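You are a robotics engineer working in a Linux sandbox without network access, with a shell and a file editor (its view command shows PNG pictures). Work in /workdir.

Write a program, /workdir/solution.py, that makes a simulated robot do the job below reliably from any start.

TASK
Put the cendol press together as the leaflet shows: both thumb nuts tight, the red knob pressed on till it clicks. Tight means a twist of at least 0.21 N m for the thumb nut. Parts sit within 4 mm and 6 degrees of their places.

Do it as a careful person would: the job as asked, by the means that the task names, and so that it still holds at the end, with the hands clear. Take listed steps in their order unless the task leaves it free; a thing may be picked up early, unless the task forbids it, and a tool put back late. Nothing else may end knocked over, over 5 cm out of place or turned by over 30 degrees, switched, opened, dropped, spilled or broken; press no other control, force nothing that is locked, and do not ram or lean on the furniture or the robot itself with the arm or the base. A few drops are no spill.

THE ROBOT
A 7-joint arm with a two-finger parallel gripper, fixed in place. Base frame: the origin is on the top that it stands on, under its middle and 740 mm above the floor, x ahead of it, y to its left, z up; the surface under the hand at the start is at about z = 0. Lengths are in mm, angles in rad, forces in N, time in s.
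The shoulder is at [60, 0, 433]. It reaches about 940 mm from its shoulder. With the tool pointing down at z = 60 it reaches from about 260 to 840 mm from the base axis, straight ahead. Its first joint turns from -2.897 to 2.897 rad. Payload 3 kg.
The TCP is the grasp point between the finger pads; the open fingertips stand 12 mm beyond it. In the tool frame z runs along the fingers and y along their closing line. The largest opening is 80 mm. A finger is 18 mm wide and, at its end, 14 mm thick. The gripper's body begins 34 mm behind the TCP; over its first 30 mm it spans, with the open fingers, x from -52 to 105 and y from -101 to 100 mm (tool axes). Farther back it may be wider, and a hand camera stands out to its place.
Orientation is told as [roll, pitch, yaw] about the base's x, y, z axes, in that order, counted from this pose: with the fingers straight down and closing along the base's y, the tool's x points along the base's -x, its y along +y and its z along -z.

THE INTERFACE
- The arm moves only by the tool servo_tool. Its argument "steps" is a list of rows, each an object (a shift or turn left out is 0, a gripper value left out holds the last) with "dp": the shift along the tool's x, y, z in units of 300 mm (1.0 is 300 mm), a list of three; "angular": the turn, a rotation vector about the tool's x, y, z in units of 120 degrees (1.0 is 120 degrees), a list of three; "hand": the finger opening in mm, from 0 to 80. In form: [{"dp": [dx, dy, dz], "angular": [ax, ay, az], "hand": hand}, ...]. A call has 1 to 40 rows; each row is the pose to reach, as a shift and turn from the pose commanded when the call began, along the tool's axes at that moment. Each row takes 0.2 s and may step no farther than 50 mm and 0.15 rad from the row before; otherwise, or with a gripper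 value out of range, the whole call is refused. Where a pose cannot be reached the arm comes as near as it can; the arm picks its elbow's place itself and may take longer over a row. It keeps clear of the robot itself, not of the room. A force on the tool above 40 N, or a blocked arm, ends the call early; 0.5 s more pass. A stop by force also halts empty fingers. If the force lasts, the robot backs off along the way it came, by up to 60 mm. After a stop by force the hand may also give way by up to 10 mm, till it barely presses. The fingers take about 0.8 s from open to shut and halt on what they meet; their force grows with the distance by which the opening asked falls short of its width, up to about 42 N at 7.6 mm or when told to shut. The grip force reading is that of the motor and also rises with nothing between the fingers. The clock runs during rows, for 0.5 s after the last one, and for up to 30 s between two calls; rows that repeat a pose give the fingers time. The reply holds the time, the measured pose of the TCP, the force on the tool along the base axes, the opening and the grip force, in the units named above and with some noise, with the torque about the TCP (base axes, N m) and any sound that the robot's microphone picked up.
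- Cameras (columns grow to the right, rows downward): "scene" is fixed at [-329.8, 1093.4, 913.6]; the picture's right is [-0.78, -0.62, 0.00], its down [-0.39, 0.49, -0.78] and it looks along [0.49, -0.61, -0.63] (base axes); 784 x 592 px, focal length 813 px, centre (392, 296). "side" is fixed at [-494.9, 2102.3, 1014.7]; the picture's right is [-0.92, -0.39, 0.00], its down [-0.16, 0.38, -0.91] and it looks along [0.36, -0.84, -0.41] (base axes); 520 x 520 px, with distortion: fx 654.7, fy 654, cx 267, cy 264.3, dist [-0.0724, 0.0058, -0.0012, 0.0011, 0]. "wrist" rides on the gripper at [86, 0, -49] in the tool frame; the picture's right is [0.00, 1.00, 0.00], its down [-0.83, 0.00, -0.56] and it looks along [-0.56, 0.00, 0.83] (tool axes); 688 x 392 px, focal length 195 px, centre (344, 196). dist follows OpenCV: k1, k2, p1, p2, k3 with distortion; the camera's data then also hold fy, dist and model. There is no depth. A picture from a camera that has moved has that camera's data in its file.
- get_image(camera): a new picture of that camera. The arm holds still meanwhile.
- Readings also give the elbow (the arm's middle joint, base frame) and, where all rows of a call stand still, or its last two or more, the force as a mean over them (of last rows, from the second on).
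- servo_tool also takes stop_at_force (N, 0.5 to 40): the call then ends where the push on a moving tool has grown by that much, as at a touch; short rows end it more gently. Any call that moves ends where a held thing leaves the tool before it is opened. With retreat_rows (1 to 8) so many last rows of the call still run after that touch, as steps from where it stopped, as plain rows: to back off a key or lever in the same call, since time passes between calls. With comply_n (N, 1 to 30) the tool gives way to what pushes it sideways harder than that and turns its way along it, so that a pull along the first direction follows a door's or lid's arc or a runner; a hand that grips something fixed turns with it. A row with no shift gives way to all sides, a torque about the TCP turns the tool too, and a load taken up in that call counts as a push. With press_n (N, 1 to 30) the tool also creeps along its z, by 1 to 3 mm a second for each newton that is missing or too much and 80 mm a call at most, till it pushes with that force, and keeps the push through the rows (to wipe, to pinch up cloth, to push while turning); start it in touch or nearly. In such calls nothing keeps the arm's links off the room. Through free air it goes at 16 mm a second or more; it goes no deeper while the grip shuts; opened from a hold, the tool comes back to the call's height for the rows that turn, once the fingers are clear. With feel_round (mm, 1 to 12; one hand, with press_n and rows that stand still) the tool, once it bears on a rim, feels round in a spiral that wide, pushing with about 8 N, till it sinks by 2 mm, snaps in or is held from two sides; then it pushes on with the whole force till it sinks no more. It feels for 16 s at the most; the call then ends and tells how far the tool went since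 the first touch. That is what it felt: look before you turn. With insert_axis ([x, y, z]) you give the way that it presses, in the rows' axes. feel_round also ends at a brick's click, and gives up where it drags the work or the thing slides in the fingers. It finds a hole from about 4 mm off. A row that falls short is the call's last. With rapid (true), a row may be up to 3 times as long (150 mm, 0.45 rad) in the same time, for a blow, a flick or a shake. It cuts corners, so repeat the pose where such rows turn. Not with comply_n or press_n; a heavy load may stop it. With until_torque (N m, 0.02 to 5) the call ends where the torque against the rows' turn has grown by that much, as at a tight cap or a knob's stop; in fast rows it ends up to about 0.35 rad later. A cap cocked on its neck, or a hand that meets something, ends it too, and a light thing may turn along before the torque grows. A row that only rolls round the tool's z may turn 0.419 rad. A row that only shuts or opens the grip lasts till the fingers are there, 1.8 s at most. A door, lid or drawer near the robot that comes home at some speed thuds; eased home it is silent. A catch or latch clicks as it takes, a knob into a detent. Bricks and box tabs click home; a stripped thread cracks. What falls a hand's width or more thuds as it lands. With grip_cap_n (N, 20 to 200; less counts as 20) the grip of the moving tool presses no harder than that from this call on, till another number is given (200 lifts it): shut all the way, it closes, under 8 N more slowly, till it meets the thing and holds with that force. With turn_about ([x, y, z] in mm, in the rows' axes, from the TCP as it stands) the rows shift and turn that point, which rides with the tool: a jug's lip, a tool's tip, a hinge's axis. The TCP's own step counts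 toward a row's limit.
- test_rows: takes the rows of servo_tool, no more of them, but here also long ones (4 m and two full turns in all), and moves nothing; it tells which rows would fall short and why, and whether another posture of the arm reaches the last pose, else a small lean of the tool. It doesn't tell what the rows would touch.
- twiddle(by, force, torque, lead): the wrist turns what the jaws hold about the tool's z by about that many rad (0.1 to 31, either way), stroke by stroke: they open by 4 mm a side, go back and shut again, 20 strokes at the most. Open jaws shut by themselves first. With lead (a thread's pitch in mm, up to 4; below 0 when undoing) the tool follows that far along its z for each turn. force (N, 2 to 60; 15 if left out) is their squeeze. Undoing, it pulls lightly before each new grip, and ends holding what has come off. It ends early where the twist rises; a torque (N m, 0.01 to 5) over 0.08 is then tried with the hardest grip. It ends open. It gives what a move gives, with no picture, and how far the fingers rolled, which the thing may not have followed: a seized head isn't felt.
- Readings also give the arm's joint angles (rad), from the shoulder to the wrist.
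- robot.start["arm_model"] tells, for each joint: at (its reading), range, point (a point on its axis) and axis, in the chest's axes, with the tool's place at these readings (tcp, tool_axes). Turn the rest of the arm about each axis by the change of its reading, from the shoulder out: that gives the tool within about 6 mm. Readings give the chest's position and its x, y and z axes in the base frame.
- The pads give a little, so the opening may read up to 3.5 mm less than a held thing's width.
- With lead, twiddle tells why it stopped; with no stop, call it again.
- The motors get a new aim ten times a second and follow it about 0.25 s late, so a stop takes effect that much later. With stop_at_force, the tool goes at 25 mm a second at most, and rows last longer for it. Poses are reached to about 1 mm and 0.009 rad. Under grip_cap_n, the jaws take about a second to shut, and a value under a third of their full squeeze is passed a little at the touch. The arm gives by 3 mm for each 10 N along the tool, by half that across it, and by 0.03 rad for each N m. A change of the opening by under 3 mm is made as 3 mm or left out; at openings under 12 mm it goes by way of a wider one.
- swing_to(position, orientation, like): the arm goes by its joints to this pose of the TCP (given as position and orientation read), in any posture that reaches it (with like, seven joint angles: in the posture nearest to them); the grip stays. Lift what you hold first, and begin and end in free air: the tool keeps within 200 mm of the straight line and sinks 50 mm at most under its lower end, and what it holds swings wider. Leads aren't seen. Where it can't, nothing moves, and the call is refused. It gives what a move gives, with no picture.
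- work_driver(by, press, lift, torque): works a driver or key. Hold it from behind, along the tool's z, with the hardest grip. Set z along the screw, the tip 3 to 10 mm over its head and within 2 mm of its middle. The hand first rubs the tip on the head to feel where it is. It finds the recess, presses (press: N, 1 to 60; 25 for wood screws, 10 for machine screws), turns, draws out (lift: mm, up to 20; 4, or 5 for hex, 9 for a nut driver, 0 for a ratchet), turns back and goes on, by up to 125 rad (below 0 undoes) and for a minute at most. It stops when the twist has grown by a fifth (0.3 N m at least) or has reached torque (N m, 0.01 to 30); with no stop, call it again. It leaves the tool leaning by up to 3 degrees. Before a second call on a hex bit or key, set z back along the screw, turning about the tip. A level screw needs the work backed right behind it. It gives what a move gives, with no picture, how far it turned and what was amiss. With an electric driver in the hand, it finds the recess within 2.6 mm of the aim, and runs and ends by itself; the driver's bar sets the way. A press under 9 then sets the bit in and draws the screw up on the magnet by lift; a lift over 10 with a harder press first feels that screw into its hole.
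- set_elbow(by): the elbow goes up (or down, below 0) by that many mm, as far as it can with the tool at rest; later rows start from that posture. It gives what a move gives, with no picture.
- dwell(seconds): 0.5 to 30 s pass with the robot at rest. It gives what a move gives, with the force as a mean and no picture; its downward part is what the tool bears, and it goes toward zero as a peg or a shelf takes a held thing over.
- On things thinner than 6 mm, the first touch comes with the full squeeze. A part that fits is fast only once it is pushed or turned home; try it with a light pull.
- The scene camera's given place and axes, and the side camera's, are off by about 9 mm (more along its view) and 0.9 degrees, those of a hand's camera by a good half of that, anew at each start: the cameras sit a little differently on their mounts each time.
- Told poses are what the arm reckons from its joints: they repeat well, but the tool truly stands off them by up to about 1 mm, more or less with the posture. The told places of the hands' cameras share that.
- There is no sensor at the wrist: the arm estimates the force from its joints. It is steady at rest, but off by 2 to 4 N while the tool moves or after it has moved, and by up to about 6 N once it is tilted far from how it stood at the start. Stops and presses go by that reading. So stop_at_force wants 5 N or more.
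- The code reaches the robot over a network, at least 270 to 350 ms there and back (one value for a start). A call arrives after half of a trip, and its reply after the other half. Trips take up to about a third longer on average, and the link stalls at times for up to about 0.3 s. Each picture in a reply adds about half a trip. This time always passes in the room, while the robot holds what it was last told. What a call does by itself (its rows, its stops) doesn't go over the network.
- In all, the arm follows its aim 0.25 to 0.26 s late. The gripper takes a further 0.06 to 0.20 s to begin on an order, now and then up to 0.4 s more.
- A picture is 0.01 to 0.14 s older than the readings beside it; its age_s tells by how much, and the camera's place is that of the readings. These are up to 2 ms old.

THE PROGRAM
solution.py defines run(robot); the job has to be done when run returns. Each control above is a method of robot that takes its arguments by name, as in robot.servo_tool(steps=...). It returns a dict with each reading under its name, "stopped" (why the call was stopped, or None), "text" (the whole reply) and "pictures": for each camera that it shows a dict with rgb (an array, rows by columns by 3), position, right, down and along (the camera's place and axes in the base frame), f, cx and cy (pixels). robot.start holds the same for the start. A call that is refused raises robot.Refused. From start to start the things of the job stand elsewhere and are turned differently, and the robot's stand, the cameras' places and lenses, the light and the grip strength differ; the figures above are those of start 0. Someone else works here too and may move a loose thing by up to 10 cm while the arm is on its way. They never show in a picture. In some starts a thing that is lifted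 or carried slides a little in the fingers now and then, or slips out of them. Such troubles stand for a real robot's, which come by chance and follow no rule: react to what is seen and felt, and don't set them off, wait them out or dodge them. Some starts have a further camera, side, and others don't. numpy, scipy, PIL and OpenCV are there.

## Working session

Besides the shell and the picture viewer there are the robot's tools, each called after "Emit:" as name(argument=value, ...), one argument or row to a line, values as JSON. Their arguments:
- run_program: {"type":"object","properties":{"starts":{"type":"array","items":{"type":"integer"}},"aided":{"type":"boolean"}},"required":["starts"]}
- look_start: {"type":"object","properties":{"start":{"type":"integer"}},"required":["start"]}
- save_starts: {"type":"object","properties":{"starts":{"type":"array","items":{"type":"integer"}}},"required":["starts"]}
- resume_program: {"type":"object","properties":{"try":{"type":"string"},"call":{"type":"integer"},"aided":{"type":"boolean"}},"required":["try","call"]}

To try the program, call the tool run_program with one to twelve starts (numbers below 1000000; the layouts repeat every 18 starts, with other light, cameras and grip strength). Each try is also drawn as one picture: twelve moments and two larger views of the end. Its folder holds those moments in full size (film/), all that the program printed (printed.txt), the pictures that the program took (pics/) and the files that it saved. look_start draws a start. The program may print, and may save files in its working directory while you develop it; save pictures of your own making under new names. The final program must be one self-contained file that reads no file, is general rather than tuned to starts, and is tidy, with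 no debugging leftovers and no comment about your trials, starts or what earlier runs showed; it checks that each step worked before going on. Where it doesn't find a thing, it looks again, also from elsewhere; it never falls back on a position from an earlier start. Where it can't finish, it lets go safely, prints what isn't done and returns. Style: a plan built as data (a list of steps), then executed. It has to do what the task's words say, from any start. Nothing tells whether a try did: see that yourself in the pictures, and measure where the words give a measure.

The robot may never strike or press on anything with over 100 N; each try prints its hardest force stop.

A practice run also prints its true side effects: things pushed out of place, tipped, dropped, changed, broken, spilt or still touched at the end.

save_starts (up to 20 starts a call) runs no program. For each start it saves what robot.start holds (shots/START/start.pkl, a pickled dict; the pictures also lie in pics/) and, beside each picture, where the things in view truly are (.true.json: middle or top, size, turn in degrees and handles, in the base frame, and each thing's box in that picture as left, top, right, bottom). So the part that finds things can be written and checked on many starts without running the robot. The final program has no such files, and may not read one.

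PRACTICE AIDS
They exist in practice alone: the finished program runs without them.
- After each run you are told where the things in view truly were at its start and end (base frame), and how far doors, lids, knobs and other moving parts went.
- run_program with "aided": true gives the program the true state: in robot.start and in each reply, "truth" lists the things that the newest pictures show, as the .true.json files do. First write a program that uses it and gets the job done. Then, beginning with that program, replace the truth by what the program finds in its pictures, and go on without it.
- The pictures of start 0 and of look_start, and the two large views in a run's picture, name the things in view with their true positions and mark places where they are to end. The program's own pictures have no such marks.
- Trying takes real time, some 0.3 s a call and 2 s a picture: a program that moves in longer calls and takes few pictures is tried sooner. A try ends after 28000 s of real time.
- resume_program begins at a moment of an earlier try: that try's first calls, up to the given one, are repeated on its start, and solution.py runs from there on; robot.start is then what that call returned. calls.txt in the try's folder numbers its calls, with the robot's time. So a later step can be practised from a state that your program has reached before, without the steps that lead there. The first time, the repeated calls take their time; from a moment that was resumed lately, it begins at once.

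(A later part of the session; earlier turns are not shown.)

View /workdir/v/sc0.png

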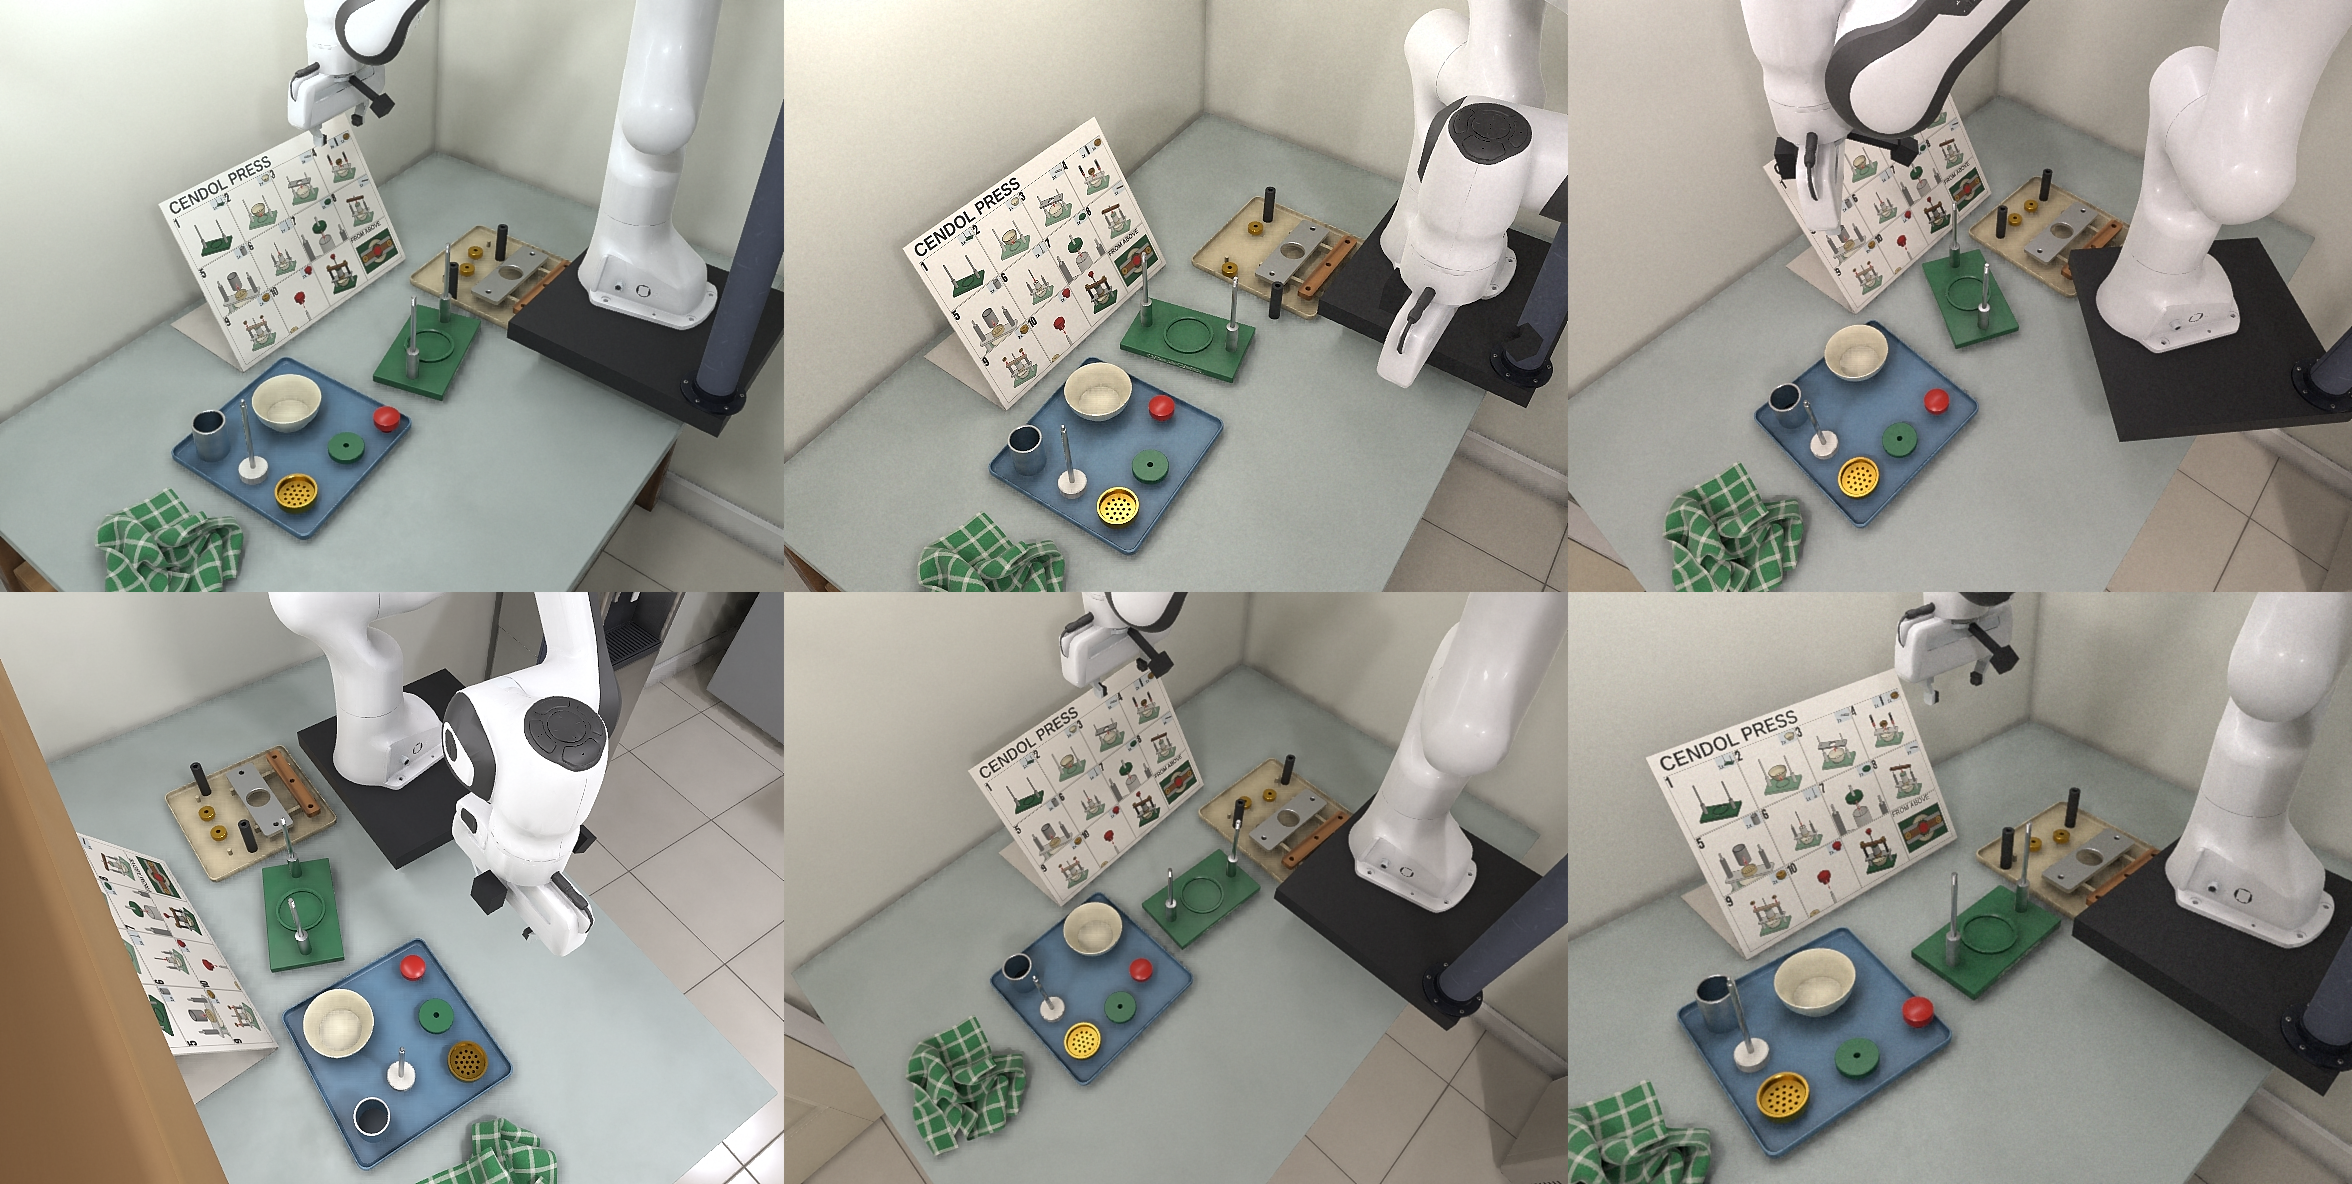

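View /workdir/v/leaf.png

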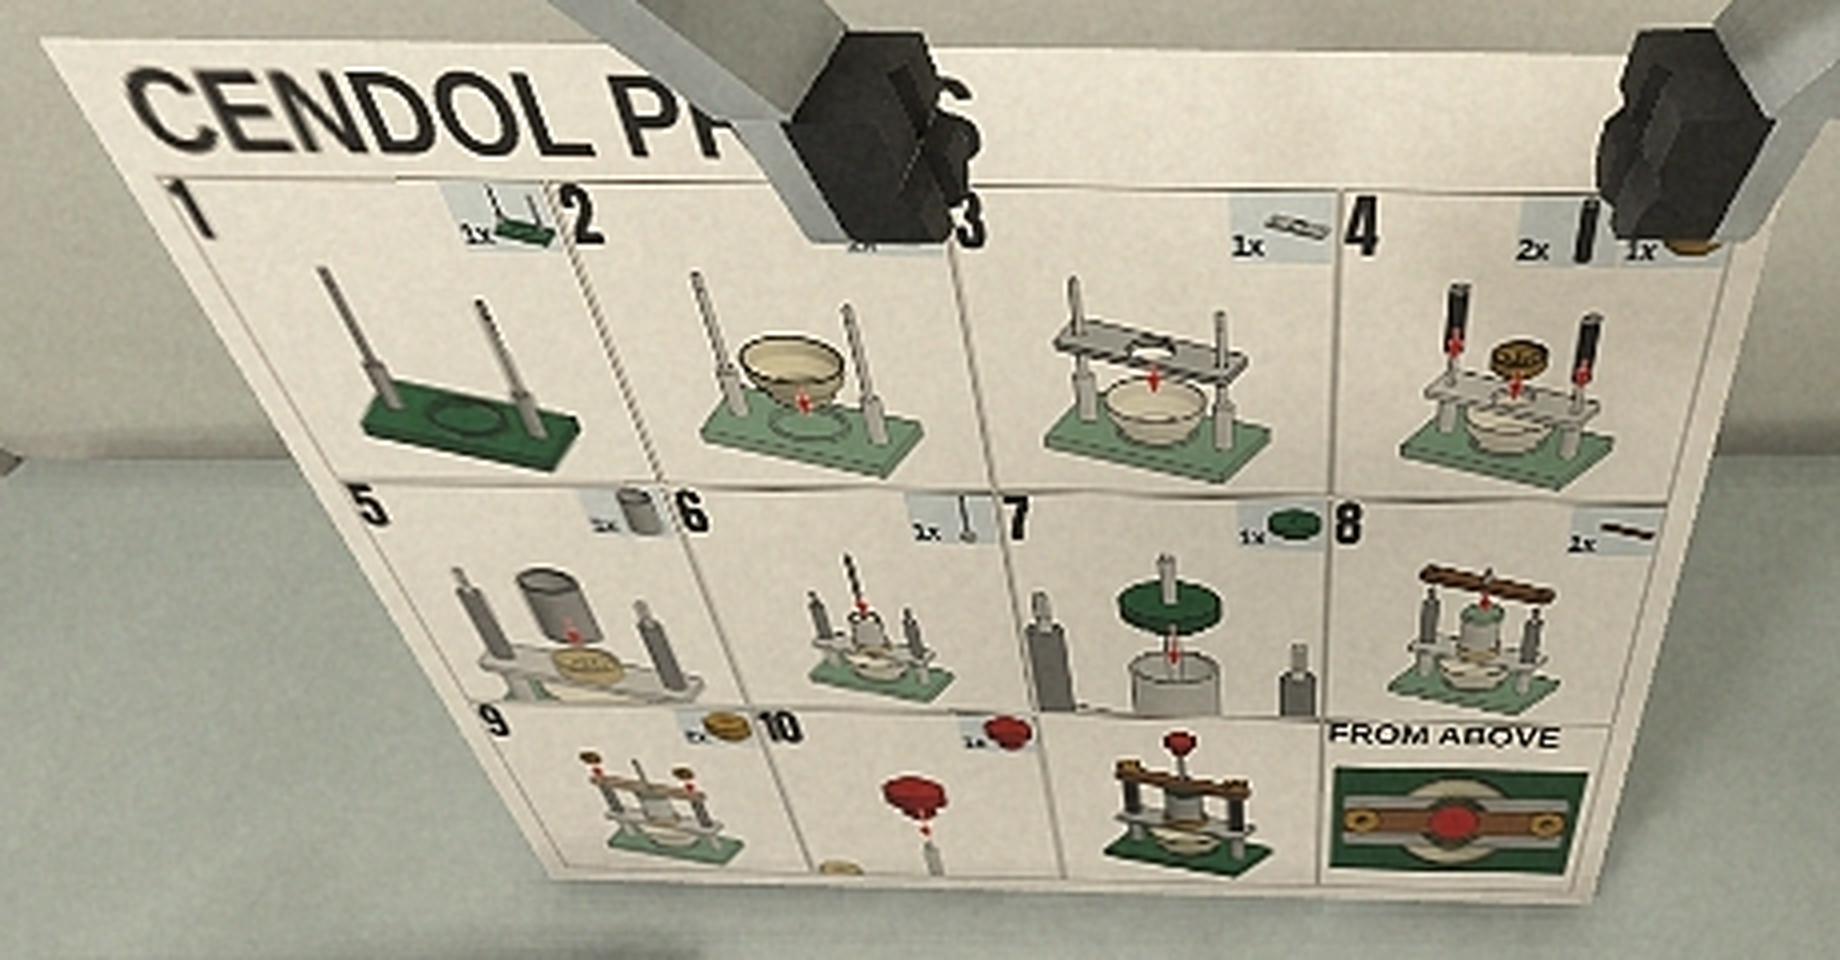

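View /workdir/v/sc1.png

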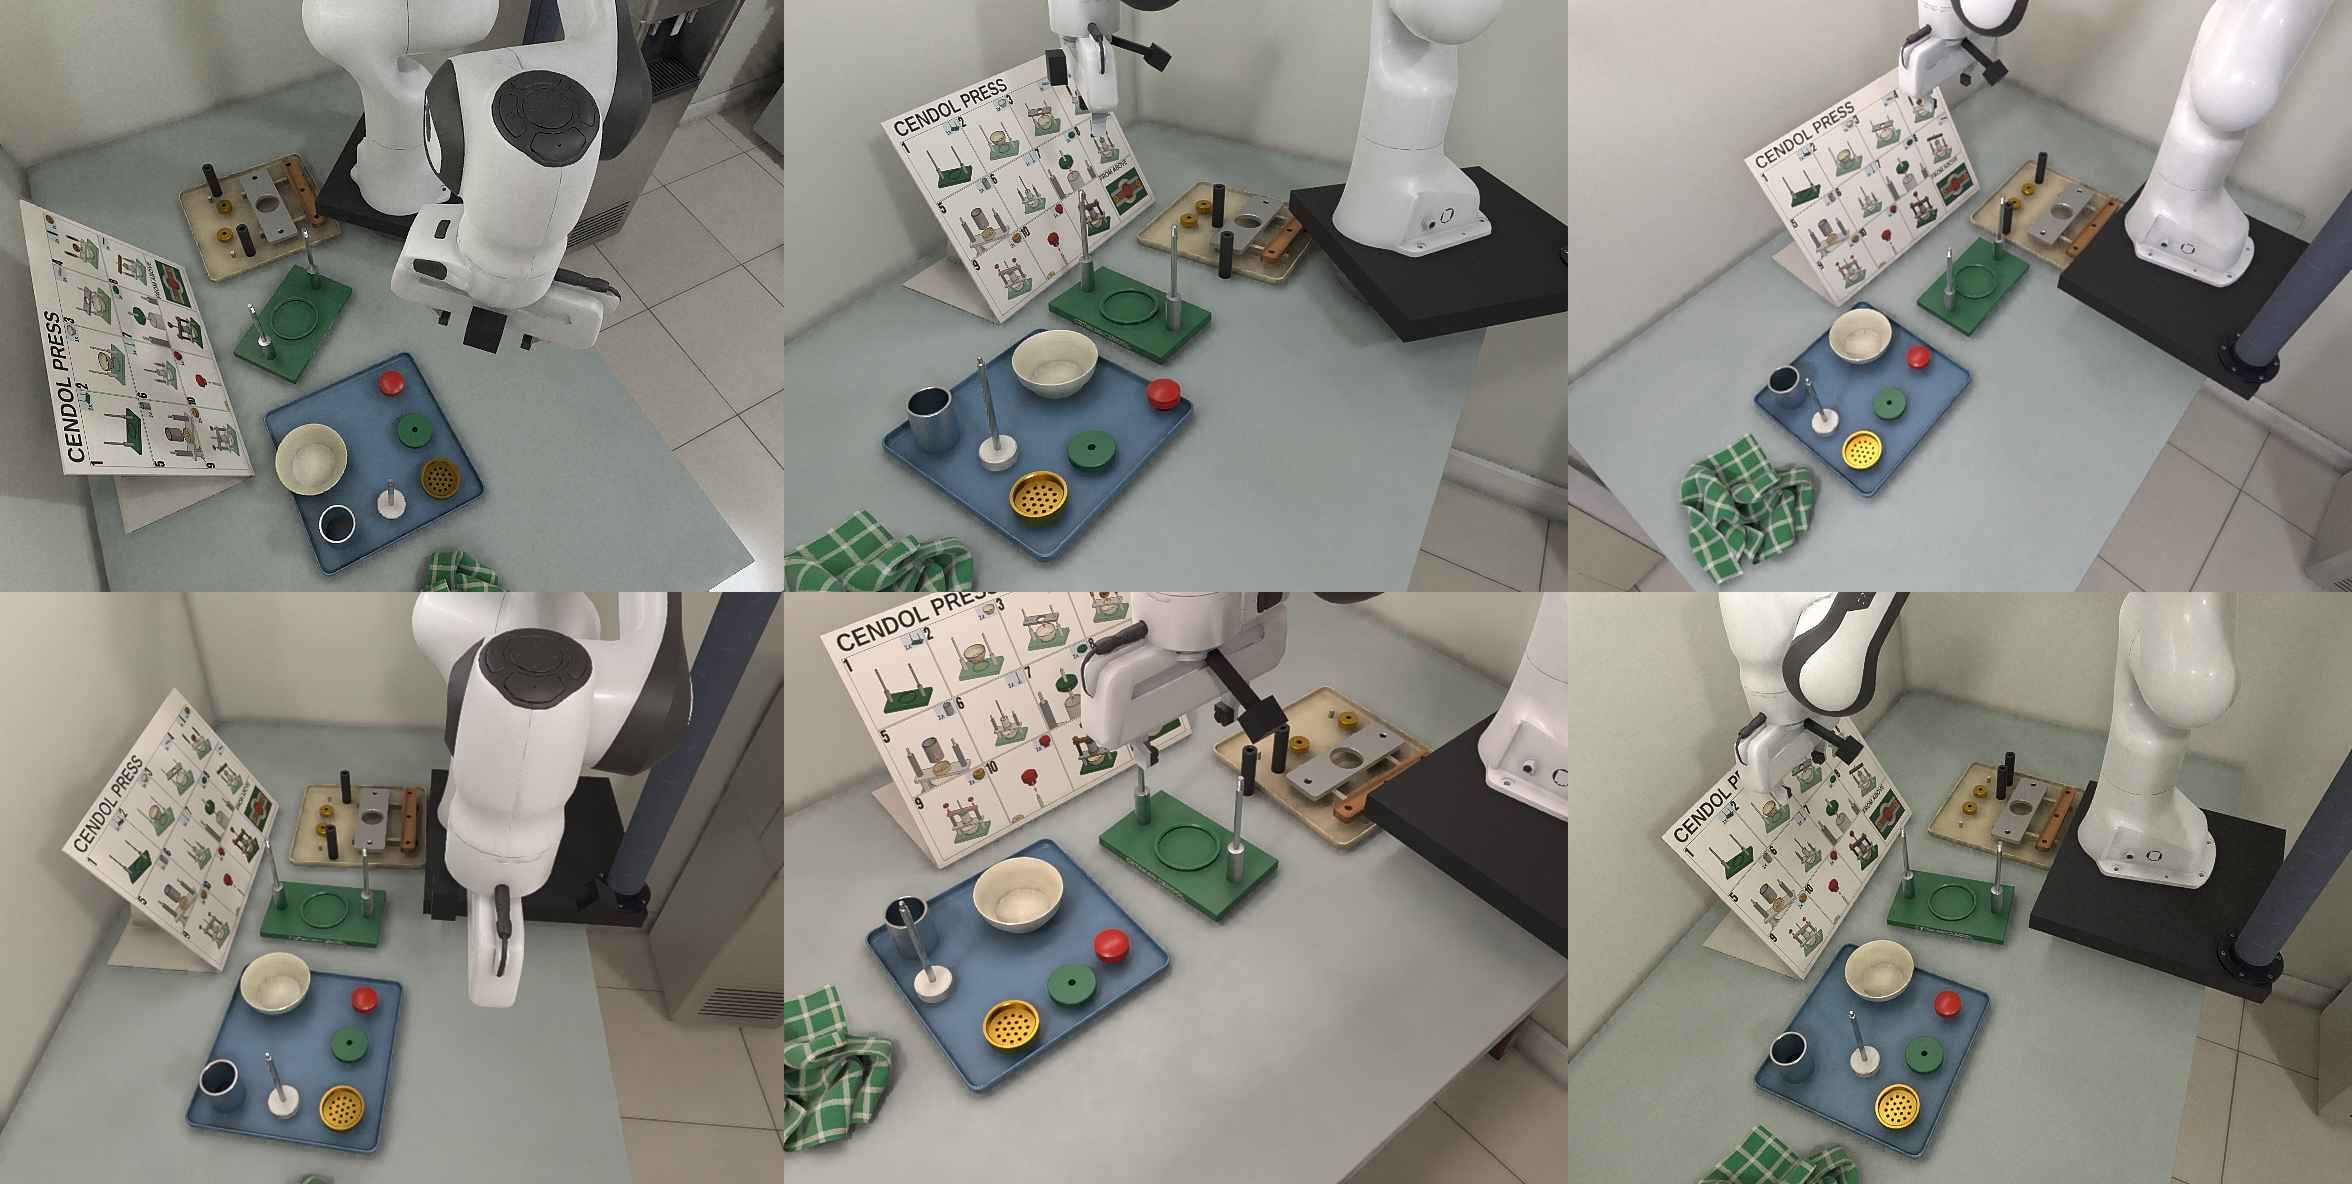

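View /workdir/v/sc2.png

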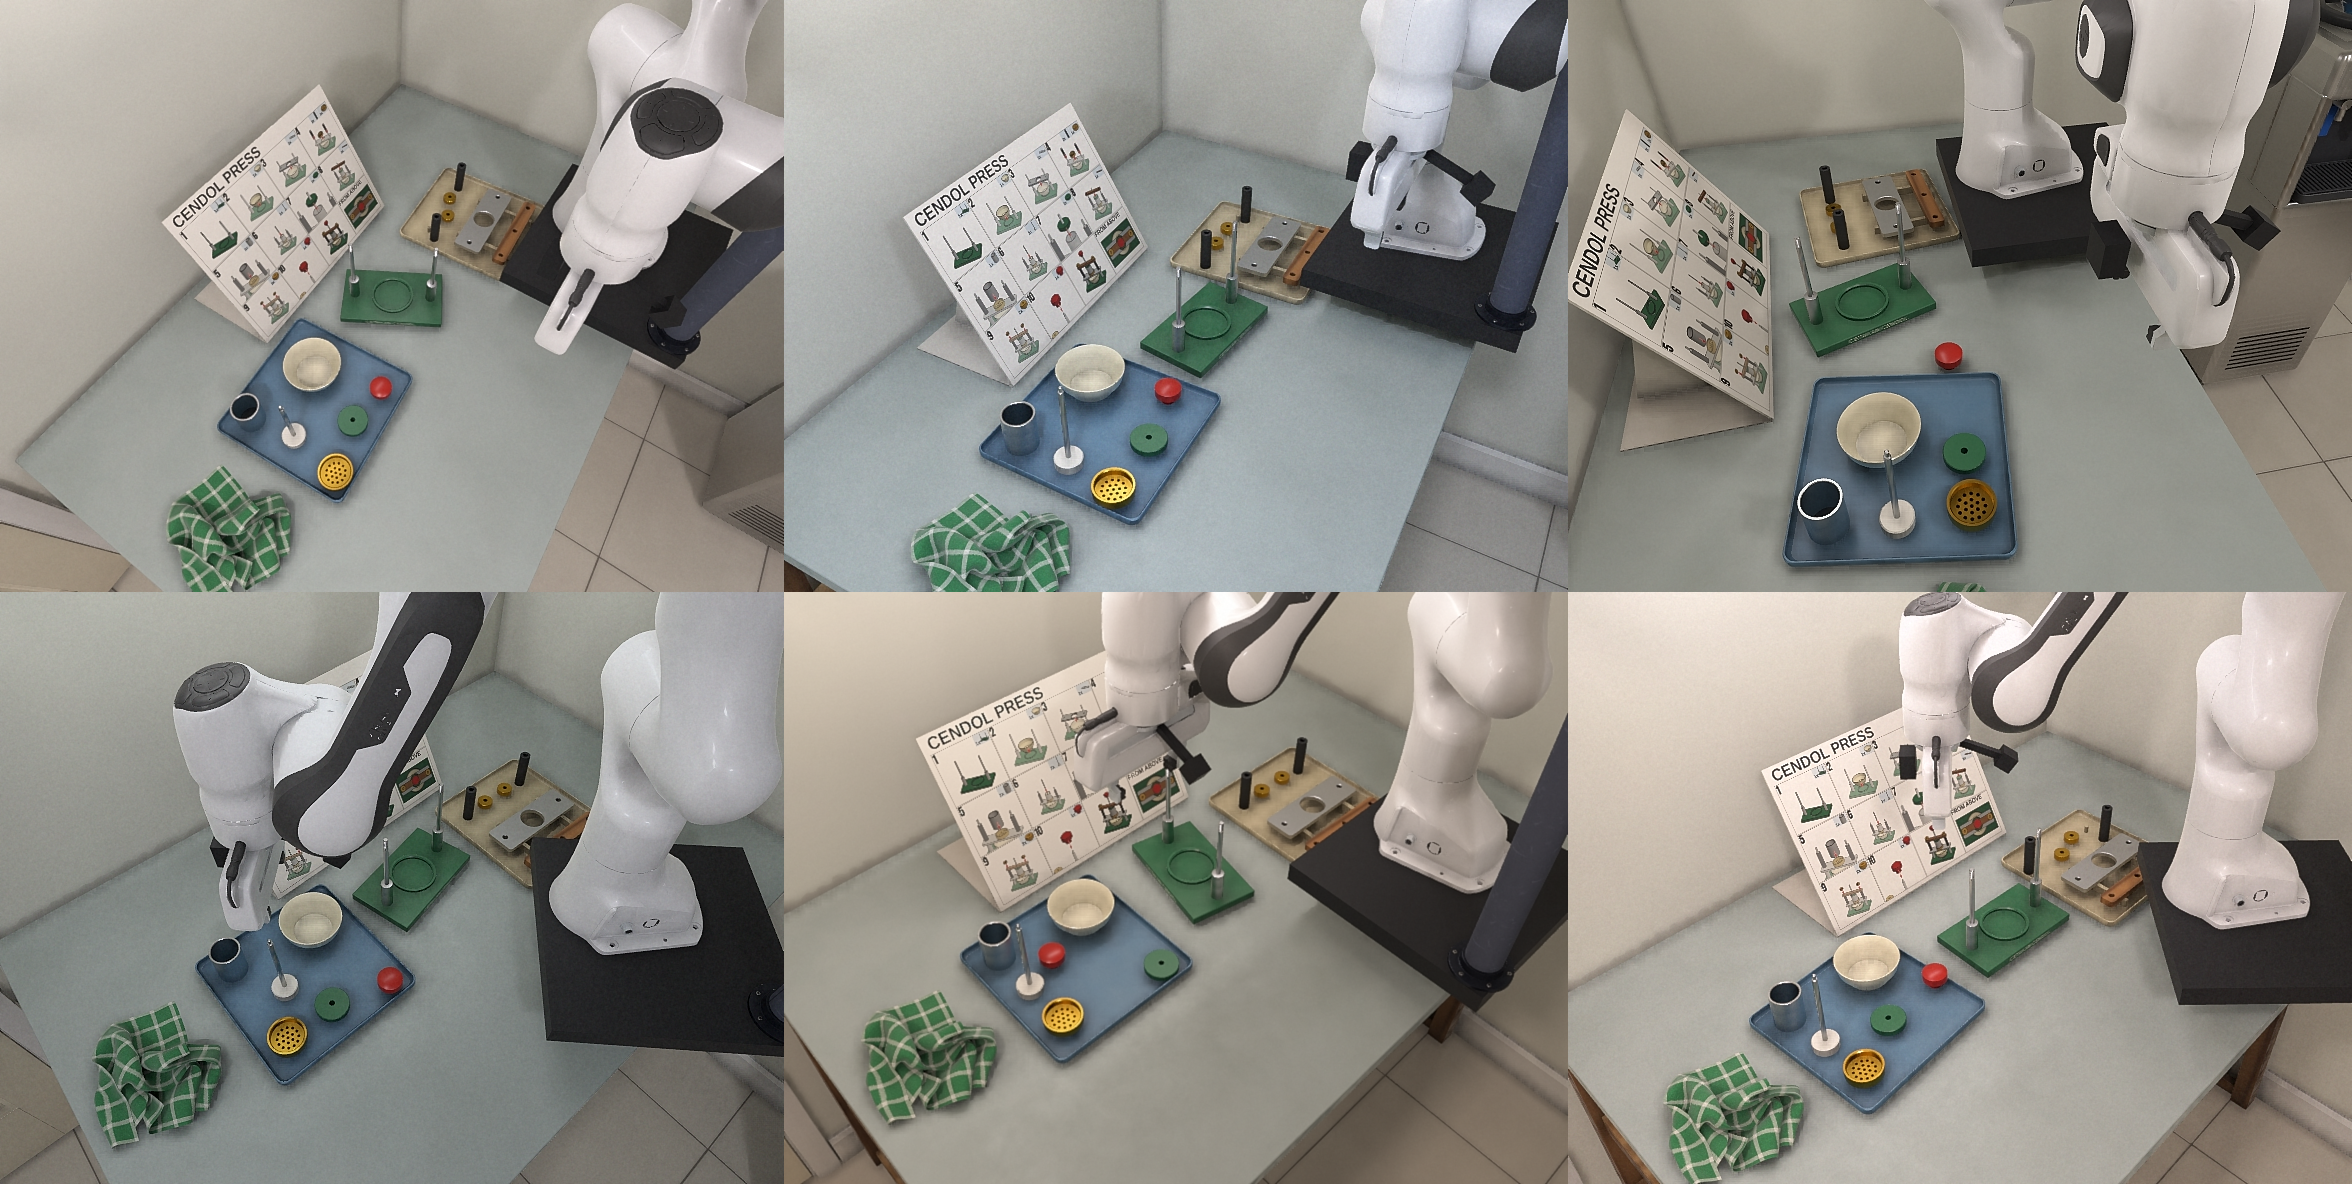

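```bash
cd /workdir && cat > /tmp/a.py <<'E'
import pickle, json, numpy as np,glob
for s in range(18):
    d=pickle.load(open(f'shots/{s}/start.pkl','rb'))
    print('---',s,d['position'],d['orientation'], list(d['pictures']), d['pictures']['scene']['position'], d['pictures']['scene']['f'],d['pictures']['wrist']['f'], d['chest position'],d['arm_model']['point'][0])
    th={}
    for f in glob.glob(f'shots/{s}/pics/*.true.json'):
        for t in json.load(open(f))['things']:
            if 'size' not in t: print('   ODD',t); continue
            th[(t['name'],tuple(t['centre']))]=t
    print('; '.join(f"{t['name'].split()[-1]} {t['centre'][0]:.0f},{t['centre'][1]:.0f} z{t['foot_top_z'][0]:.0f} y{t['yaw']:.0f}"+(f" TILT{t['tilt']}" if t['tilt'] else '') for k,t in sorted(th.items())))
E
python3 /tmp/a.py
```

```text
--- 0 [513.2, 189.2, 311.6] [0.0, 0.0, 0.002] ['scene', 'wrist', 'side'] [-329.8 1093.4  913.6] 813.3 195.3 [-0.0, -0.0, 433.0] [60.0, 0.0, 0.0]
barrel 384,633 z4 y-86; lid 228,516 z4 y-73; leaflet 563,278 z0 y-91; plate 263,10 z19 y-90; bowl 345,516 z4 y147; knob 212,440 z4 y16; plunger 304,628 z4 y-86; base 264,263 z0 y-74; tray 285,10 z0 y-90; cup 225,623 z4 y-86; spacer 319,-43 z4 y-59; spacer 321,117 z4 y26; nut 341,39 z4 y89; nut 360,-18 z4 y-90; bar 190,10 z19 y-90
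--- 1 [-71.9, 464.4, 356.8] [0.003, 0.0, 0.0] ['scene', 'wrist', 'side'] [-186.8 1102.2 1029.8] 813.3 195.3 [0.0, -0.0, 433.1] [60.0, 0.0, 0.0]
barrel 380,669 z4 y-88; lid 223,580 z4 y-88; plate 272,58 z19 y-91; bowl 360,526 z4 y-88; knob 267,489 z4 y-112; plunger 300,666 z4 y-88; base 319,336 z0 y-168; cup 220,662 z4 y-88; spacer 230,199 z0 y-31; spacer 368,-19 z4 y-91; nut 349,156 z4 y-20; nut 369,28 z4 y-91; bar 199,59 z19 y-91
--- 2 [513.8, -17.2, 351.7] [0.0, -0.002, -0.002] ['scene', 'wrist', 'side'] [408.6 531.6 827.3] 556.7 195.3 [-0.1, 0.1, 432.8] [60.0, 0.0, 0.0]
barrel 631,97 z4 y-138; lid 463,160 z4 y-138; leaflet 462,-313 z0 y-133; plate 125,-252 z19 y-137; tray 513,104 z0 y-138; bowl 528,10 z4 y-39; knob 402,105 z4 y-138; plunger 577,156 z4 y-138; base 329,-115 z0 y-76; cup 523,215 z4 y-138; spacer 137,-374 z4 y-137; spacer 246,-271 z4 y-137; nut 172,-342 z4 y-137; nut 212,-303 z4 y-137; bar 75,-199 z19 y-137
--- 3 [125.2, 437.0, 255.0] [0.0, 0.0, 0.0] ['scene', 'wrist', 'side'] [432.3 661.7 861.2] 571.8 195.3 [-0.2, 0.1, 433.0] [60.0, 0.0, 0.0]
   ODD {'name': 'green napkin', 'centre': [288.0, 690.0, 15.0], 'corners': [[200.0, 659.0, 1.0], [384.0, 616.0, 1.0], [402.0, 702.0, 13.0], [240.0, 782.0, 1.0]], 'top_z': 50.0, 'own_corners': [[259.0, 669.0, 1.0], [233.0, 700.0, 30.0], [226.0, 751.0, 3.0], [384.0, 616.0, 1.0]], 'lies_open': 0.29, 'box': [423, 174, 531, 255]}
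   ODD {'name': 'green napkin', 'centre': [288.0, 690.0, 15.0], 'corners': [[200.0, 659.0, 1.0], [384.0, 616.0, 1.0], [402.0, 702.0, 13.0], [240.0, 782.0, 1.0]], 'top_z': 50.0, 'own_corners': [[259.0, 669.0, 1.0], [233.0, 700.0, 30.0], [226.0, 751.0, 3.0], [384.0, 616.0, 1.0]], 'lies_open': 0.29, 'box': [-4, 452, 149, 537]}
   ODD {'name': 'green napkin', 'centre': [288.0, 690.0, 15.0], 'corners': [[200.0, 659.0, 1.0], [384.0, 616.0, 1.0], [402.0, 702.0, 13.0], [240.0, 782.0, 1.0]], 'top_z': 50.0, 'own_corners': [[259.0, 669.0, 1.0], [233.0, 700.0, 30.0], [226.0, 751.0, 3.0], [384.0, 616.0, 1.0]], 'lies_open': 0.29, 'box': [416, 526, 557, 592]}
barrel 383,524 z4 y-91; lid 221,445 z4 y-91; plate 263,-90 z19 y-90; tray 296,444 z0 y-91; bowl 355,382 z4 y-91; knob 210,363 z4 y92; plunger 315,491 z4 y-80; base 309,169 z0 y-112; cup 223,527 z4 y-91; spacer 321,-4 z4 y33; spacer 339,-178 z4 y45; nut 360,-118 z4 y-90; nut 360,-62 z4 y-90; bar 190,-90 z19 y-90
--- 4 [518.8, 211.3, 334.4] [0.0, 0.0, 0.0] ['scene', 'wrist', 'side'] [-82.4 683.7 890.9] 538.0 195.3 [-0.3, 0.1, 433.0] [60.0, 0.0, 0.0]
barrel 370,617 z4 y-90; lid 210,535 z4 y-90; leaflet 546,273 z0 y-88; plate 258,20 z19 y-93; bowl 345,475 z4 y-90; knob 231,466 z4 y115; plunger 290,617 z4 y-90; base 263,277 z0 y-95; cup 210,617 z4 y-90; spacer 332,95 z4 y-13; spacer 337,-73 z4 y-71; nut 331,-11 z4 y137; nut 356,43 z4 y-93; bar 185,24 z19 y-93
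--- 5 [468.8, 124.1, 289.5] [0.0, 0.0, 0.002] ['scene', 'wrist', 'side'] [-203.1  797.7  715. ] 677.1 195.3 [0.0, 0.0, 433.1] [60.0, 0.0, 0.0]
barrel 399,606 z4 y-95; lid 225,525 z4 y26; leaflet 567,321 z0 y-90; plate 263,10 z19 y-90; bowl 344,497 z4 y-115; knob 221,429 z4 y-137; plunger 319,613 z4 y-95; base 260,256 z0 y-87; tray 285,10 z0 y-90; cup 239,620 z4 y-95; spacer 360,-65 z4 y-90; spacer 360,107 z4 y-67; nut 341,-15 z4 y36; nut 360,38 z4 y-90; bar 190,10 z19 y-90
--- 6 [431.4, 219.9, 342.4] [0.0, 0.0, 0.0] ['scene', 'wrist', 'side'] [735.1 220.2 876.6] 567.4 195.3 [-0.1, -0.0, 433.0] [60.0, 0.0, 0.0]
   ODD {'name': 'green napkin', 'centre': [692.0, 285.0, 15.0], 'corners': [[608.0, 324.0, 1.0], [707.0, 164.0, 1.0], [781.0, 212.0, 13.0], [723.0, 383.0, 1.0]], 'top_z': 50.0, 'own_corners': [[657.0, 290.0, 1.0], [660.0, 330.0, 30.0], [691.0, 371.0, 3.0], [707.0, 164.0, 1.0]], 'lies_open': 0.29, 'box': [326, 198, 406, 255]}
   ODD {'name': 'green napkin', 'centre': [692.0, 285.0, 15.0], 'corners': [[608.0, 324.0, 1.0], [707.0, 164.0, 1.0], [781.0, 212.0, 13.0], [723.0, 383.0, 1.0]], 'top_z': 50.0, 'own_corners': [[657.0, 290.0, 1.0], [660.0, 330.0, 30.0], [691.0, 371.0, 3.0], [707.0, 164.0, 1.0]], 'lies_open': 0.29, 'box': [17, 380, 163, 471]}
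   ODD {'name': 'green napkin', 'centre': [692.0, 285.0, 15.0], 'corners': [[608.0, 324.0, 1.0], [707.0, 164.0, 1.0], [781.0, 212.0, 13.0], [723.0, 383.0, 1.0]], 'top_z': 50.0, 'own_corners': [[657.0, 290.0, 1.0], [660.0, 330.0, 30.0], [691.0, 371.0, 3.0], [707.0, 164.0, 1.0]], 'lies_open': 0.29, 'box': [417, 550, 509, 592]}
barrel 627,104 z4 y-135; lid 456,159 z4 y-135; plate 122,-250 z19 y-135; tray 509,106 z0 y-135; bowl 554,32 z4 y55; knob 398,101 z4 y-135; plunger 571,160 z4 y-135; base 337,-97 z0 y-7; cup 514,217 z4 y-135; spacer 114,-369 z4 y103; spacer 226,-239 z4 y147; nut 148,-332 z4 y-141; nut 211,-298 z4 y-135; bar 71,-198 z19 y-135
--- 7 [452.8, -136.1, 256.7] [0.0, 0.0, 0.0] ['scene', 'wrist', 'side'] [605.  764.6 600.9] 703.6 195.3 [0.2, 0.2, 433.1] [60.0, 0.0, 0.0]
barrel 700,161 z4 y-141; lid 536,235 z4 y-141; leaflet 530,-251 z0 y-136; plate 193,-179 z19 y-135; tray 583,176 z0 y-141; bowl 555,100 z4 y-95; knob 438,178 z4 y70; plunger 636,208 z4 y4; base 437,-8 z0 y-52; tray 209,-194 z0 y-135; cup 600,286 z4 y-141; spacer 234,-216 z4 y158; spacer 271,-73 z0 y112; nut 242,-267 z4 y-135; nut 281,-228 z4 y-135; bar 141,-127 z19 y-135
--- 8 [444.4, 150.2, 298.4] [0.0, 0.0, 0.002] ['scene', 'wrist', 'side'] [-86.4 781.  831.9] 554.4 195.3 [0.1, -0.0, 433.0] [60.0, 0.0, 0.0]
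barrel 377,635 z4 y-88; lid 241,547 z4 y-82; leaflet 545,252 z0 y-90; plate 261,11 z19 y-87; bowl 356,492 z4 y-88; knob 258,457 z4 y-160; plunger 297,632 z4 y-88; base 289,264 z0 y-88; tray 283,12 z0 y-87; cup 217,630 z4 y-88; spacer 328,111 z4 y-34; spacer 362,-58 z4 y-87; nut 356,44 z4 y-87; nut 359,-12 z4 y-87; bar 188,7 z19 y-87
--- 9 [86.0, 459.8, 325.7] [0.0, 0.0, 0.004] ['scene', 'wrist', 'side'] [153.2 796.7 775.6] 567.7 195.3 [0.0, 0.2, 433.0] [60.0, 0.0, 0.0]
   ODD {'name': 'green napkin', 'centre': [288.0, 690.0, 15.0], 'corners': [[200.0, 659.0, 1.0], [384.0, 616.0, 1.0], [402.0, 702.0, 13.0], [240.0, 782.0, 1.0]], 'top_z': 50.0, 'own_corners': [[259.0, 669.0, 1.0], [233.0, 700.0, 30.0], [226.0, 751.0, 3.0], [384.0, 616.0, 1.0]], 'lies_open': 0.29, 'box': [404, 177, 492, 248]}
   ODD {'name': 'green napkin', 'centre': [288.0, 690.0, 15.0], 'corners': [[200.0, 659.0, 1.0], [384.0, 616.0, 1.0], [402.0, 702.0, 13.0], [240.0, 782.0, 1.0]], 'top_z': 50.0, 'own_corners': [[259.0, 669.0, 1.0], [233.0, 700.0, 30.0], [226.0, 751.0, 3.0], [384.0, 616.0, 1.0]], 'lies_open': 0.29, 'box': [118, 365, 218, 434]}
   ODD {'name': 'green napkin', 'centre': [288.0, 690.0, 15.0], 'corners': [[200.0, 659.0, 1.0], [384.0, 616.0, 1.0], [402.0, 702.0, 13.0], [240.0, 782.0, 1.0]], 'top_z': 50.0, 'own_corners': [[259.0, 669.0, 1.0], [233.0, 700.0, 30.0], [226.0, 751.0, 3.0], [384.0, 616.0, 1.0]], 'lies_open': 0.29, 'box': [215, 583, 327, 592]}
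barrel 397,508 z4 y-94; lid 240,424 z4 y158; plate 259,-63 z19 y-88; tray 307,432 z0 y-94; bowl 362,344 z4 y64; knob 227,355 z4 y-94; plunger 317,513 z4 y-94; base 317,180 z0 y178; cup 237,519 z4 y-94; spacer 322,-135 z4 y-134; spacer 325,33 z4 y-28; nut 355,-32 z4 y-88; nut 357,-88 z4 y-88; bar 186,-66 z19 y-88
--- 10 [182.5, 464.8, 298.2] [0.0, 0.0, 0.002] ['scene', 'wrist', 'side'] [-273.   839.7  755.5] 813.3 195.3 [-0.1, 0.2, 433.0] [60.0, 0.0, 0.0]
barrel 370,717 z4 y-90; lid 200,615 z4 y87; leaflet 557,432 z0 y-89; plate 263,110 z19 y-90; tray 285,635 z0 y-90; bowl 333,596 z4 y40; knob 210,553 z4 y-90; plunger 301,731 z4 y83; base 278,385 z0 y9; cup 195,695 z4 y-64; spacer 321,242 z0 y179; spacer 324,180 z4 y-135; nut 329,33 z4 y-90; nut 335,129 z4 y-7; bar 190,110 z19 y-90
--- 11 [516.7, 215.2, 253.4] [0.0, 0.0, 0.0] ['scene', 'wrist', 'side'] [ 22.5 767.  805.7] 584.7 195.3 [0.0, -0.0, 433.1] [60.0, 0.0, 0.0]
barrel 377,530 z4 y-90; lid 218,448 z4 y-90; leaflet 553,200 z0 y-88; plate 263,-90 z19 y-90; tray 293,448 z0 y-90; bowl 334,360 z4 y0; knob 218,366 z4 y-90; plunger 290,488 z4 y168; base 293,179 z0 y-169; cup 217,530 z4 y-90; spacer 319,-130 z4 y66; spacer 320,-177 z4 y143; nut 360,-118 z4 y-90; nut 360,-62 z4 y-90; bar 190,-90 z19 y-90
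--- 12 [13.0, 397.6, 348.1] [0.002, 0.0, 0.0] ['scene', 'wrist', 'side'] [ 24.1 801.  891.3] 516.2 195.3 [0.0, 0.0, 432.9] [60.0, 0.0, 0.0]
barrel 391,678 z4 y-86; lid 237,586 z4 y-86; plate 256,56 z19 y-87; bowl 354,546 z4 y-51; knob 228,511 z4 y-114; plunger 307,663 z4 y22; base 319,330 z0 y29; cup 209,674 z4 y-163; spacer 328,147 z4 y-122; spacer 357,-14 z4 y-87; nut 331,82 z4 y61; nut 354,33 z4 y-87; bar 183,52 z19 y-87
--- 13 [-11.2, 402.4, 354.7] [-0.005, 0.0, 0.005] ['scene', 'wrist', 'side'] [-186.3 1248.2  882.3] 813.3 195.3 [-0.1, -0.0, 432.9] [60.0, 0.0, 0.0]
barrel 379,669 z4 y-89; lid 220,585 z4 y-89; plate 260,71 z19 y-88; bowl 355,526 z4 y-89; knob 240,494 z4 y-162; plunger 299,668 z4 y-89; base 264,324 z0 y-97; cup 217,683 z4 y98; spacer 346,164 z4 y32; spacer 347,-9 z4 y-38; nut 356,103 z4 y-88; nut 358,47 z4 y-88; bar 187,69 z19 y-88
--- 14 [59.3, 544.0, 290.8] [0.0, 0.0, 0.0] ['scene', 'wrist', 'side'] [287.4 918.5 689.5] 602.4 195.3 [-0.1, -0.1, 433.1] [60.0, 0.0, 0.0]
   ODD {'name': 'green napkin', 'centre': [288.0, 740.0, 15.0], 'corners': [[201.0, 709.0, 1.0], [384.0, 666.0, 1.0], [402.0, 752.0, 13.0], [240.0, 832.0, 1.0]], 'top_z': 50.0, 'own_corners': [[259.0, 719.0, 1.0], [234.0, 750.0, 30.0], [226.0, 801.0, 3.0], [384.0, 666.0, 1.0]], 'lies_open': 0.29, 'box': [389, 199, 472, 264]}
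   ODD {'name': 'green napkin', 'centre': [288.0, 740.0, 15.0], 'corners': [[201.0, 709.0, 1.0], [384.0, 666.0, 1.0], [402.0, 752.0, 13.0], [240.0, 832.0, 1.0]], 'top_z': 50.0, 'own_corners': [[259.0, 719.0, 1.0], [234.0, 750.0, 30.0], [226.0, 801.0, 3.0], [384.0, 666.0, 1.0]], 'lies_open': 0.29, 'box': [-4, 381, 60, 469]}
   ODD {'name': 'green napkin', 'centre': [288.0, 740.0, 15.0], 'corners': [[201.0, 709.0, 1.0], [384.0, 666.0, 1.0], [402.0, 752.0, 13.0], [240.0, 832.0, 1.0]], 'top_z': 50.0, 'own_corners': [[259.0, 719.0, 1.0], [234.0, 750.0, 30.0], [226.0, 801.0, 3.0], [384.0, 666.0, 1.0]], 'lies_open': 0.29, 'box': [369, 582, 418, 592]}
barrel 386,558 z4 y-99; lid 216,502 z4 y-99; plate 257,-45 z19 y-83; tray 290,491 z0 y-99; bowl 316,462 z4 y83; knob 207,344 z0 y92; plunger 307,571 z4 y-99; base 321,208 z0 y20; cup 221,573 z4 y81; spacer 343,42 z4 y-83; spacer 363,-107 z4 y-83; nut 349,-5 z4 y-83; nut 357,-60 z4 y-83; bar 184,-54 z19 y-83
--- 15 [520.8, 108.2, 249.6] [0.0, 0.0, 0.0] ['scene', 'wrist', 'side'] [326.5 530.3 835.5] 569.0 195.3 [0.2, 0.0, 433.2] [60.0, 0.0, 0.0]
   ODD {'name': 'green napkin', 'centre': [692.0, 285.0, 15.0], 'corners': [[608.0, 324.0, 1.0], [707.0, 164.0, 1.0], [781.0, 212.0, 13.0], [723.0, 383.0, 1.0]], 'top_z': 50.0, 'own_corners': [[657.0, 290.0, 1.0], [660.0, 330.0, 30.0], [691.0, 371.0, 3.0], [707.0, 164.0, 1.0]], 'lies_open': 0.29, 'box': [375, 184, 492, 265]}
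   ODD {'name': 'green napkin', 'centre': [692.0, 285.0, 15.0], 'corners': [[608.0, 324.0, 1.0], [707.0, 164.0, 1.0], [781.0, 212.0, 13.0], [723.0, 383.0, 1.0]], 'top_z': 50.0, 'own_corners': [[657.0, 290.0, 1.0], [660.0, 330.0, 30.0], [691.0, 371.0, 3.0], [707.0, 164.0, 1.0]], 'lies_open': 0.29, 'box': [25, 409, 160, 514]}
   ODD {'name': 'green napkin', 'centre': [692.0, 285.0, 15.0], 'corners': [[608.0, 324.0, 1.0], [707.0, 164.0, 1.0], [781.0, 212.0, 13.0], [723.0, 383.0, 1.0]], 'top_z': 50.0, 'own_corners': [[657.0, 290.0, 1.0], [660.0, 330.0, 30.0], [691.0, 371.0, 3.0], [707.0, 164.0, 1.0]], 'lies_open': 0.29, 'box': [92, 409, 222, 557]}
barrel 627,104 z4 y-135; lid 456,159 z4 y-135; leaflet 510,-259 z0 y-132; plate 126,-249 z19 y-135; tray 509,106 z0 y-135; bowl 509,21 z4 y-135; knob 371,116 z4 y-18; plunger 535,134 z4 y-147; base 347,-103 z0 y58; cup 514,217 z4 y-135; spacer 140,-371 z4 y-135; spacer 247,-266 z4 y-135; nut 174,-338 z4 y-135; nut 214,-299 z4 y-135; bar 74,-197 z19 y-135
--- 16 [259.7, 409.9, 314.9] [0.0, 0.0, 0.0] ['scene', 'wrist', 'side'] [-379.2  966.1  999.1] 813.3 195.3 [0.0, 0.2, 433.1] [60.0, 0.0, 0.0]
barrel 370,617 z4 y-90; lid 186,449 z4 y-69; leaflet 543,352 z0 y-90; plate 263,10 z19 y-90; tray 285,535 z0 y-90; bowl 345,475 z4 y-90; knob 307,563 z4 y-92; plunger 290,617 z4 y-90; base 303,274 z0 y169; cup 210,617 z4 y-90; spacer 360,-65 z4 y-90; spacer 360,85 z4 y-90; nut 360,-18 z4 y-90; nut 360,38 z4 y-90; bar 190,10 z19 y-90
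--- 17 [483.7, 35.9, 301.4] [0.0, 0.0, -0.002] ['scene', 'wrist', 'side'] [455.5 997.  929.7] 813.3 195.3 [0.1, 0.1, 432.9] [60.0, 0.0, 0.0]
barrel 715,178 z4 y-130; lid 566,190 z4 y-43; leaflet 582,-221 z0 y-135; plate 193,-179 z19 y-135; tray 598,171 z0 y-130; bowl 604,86 z4 y-130; knob 498,106 z4 y-124; plunger 655,230 z4 y-130; base 383,-16 z0 y-136; cup 594,282 z4 y-130; spacer 178,-274 z4 y-74; spacer 330,-176 z4 y-13; nut 242,-267 z4 y-135; nut 266,-214 z4 y167; bar 141,-127 z19 y-135
```

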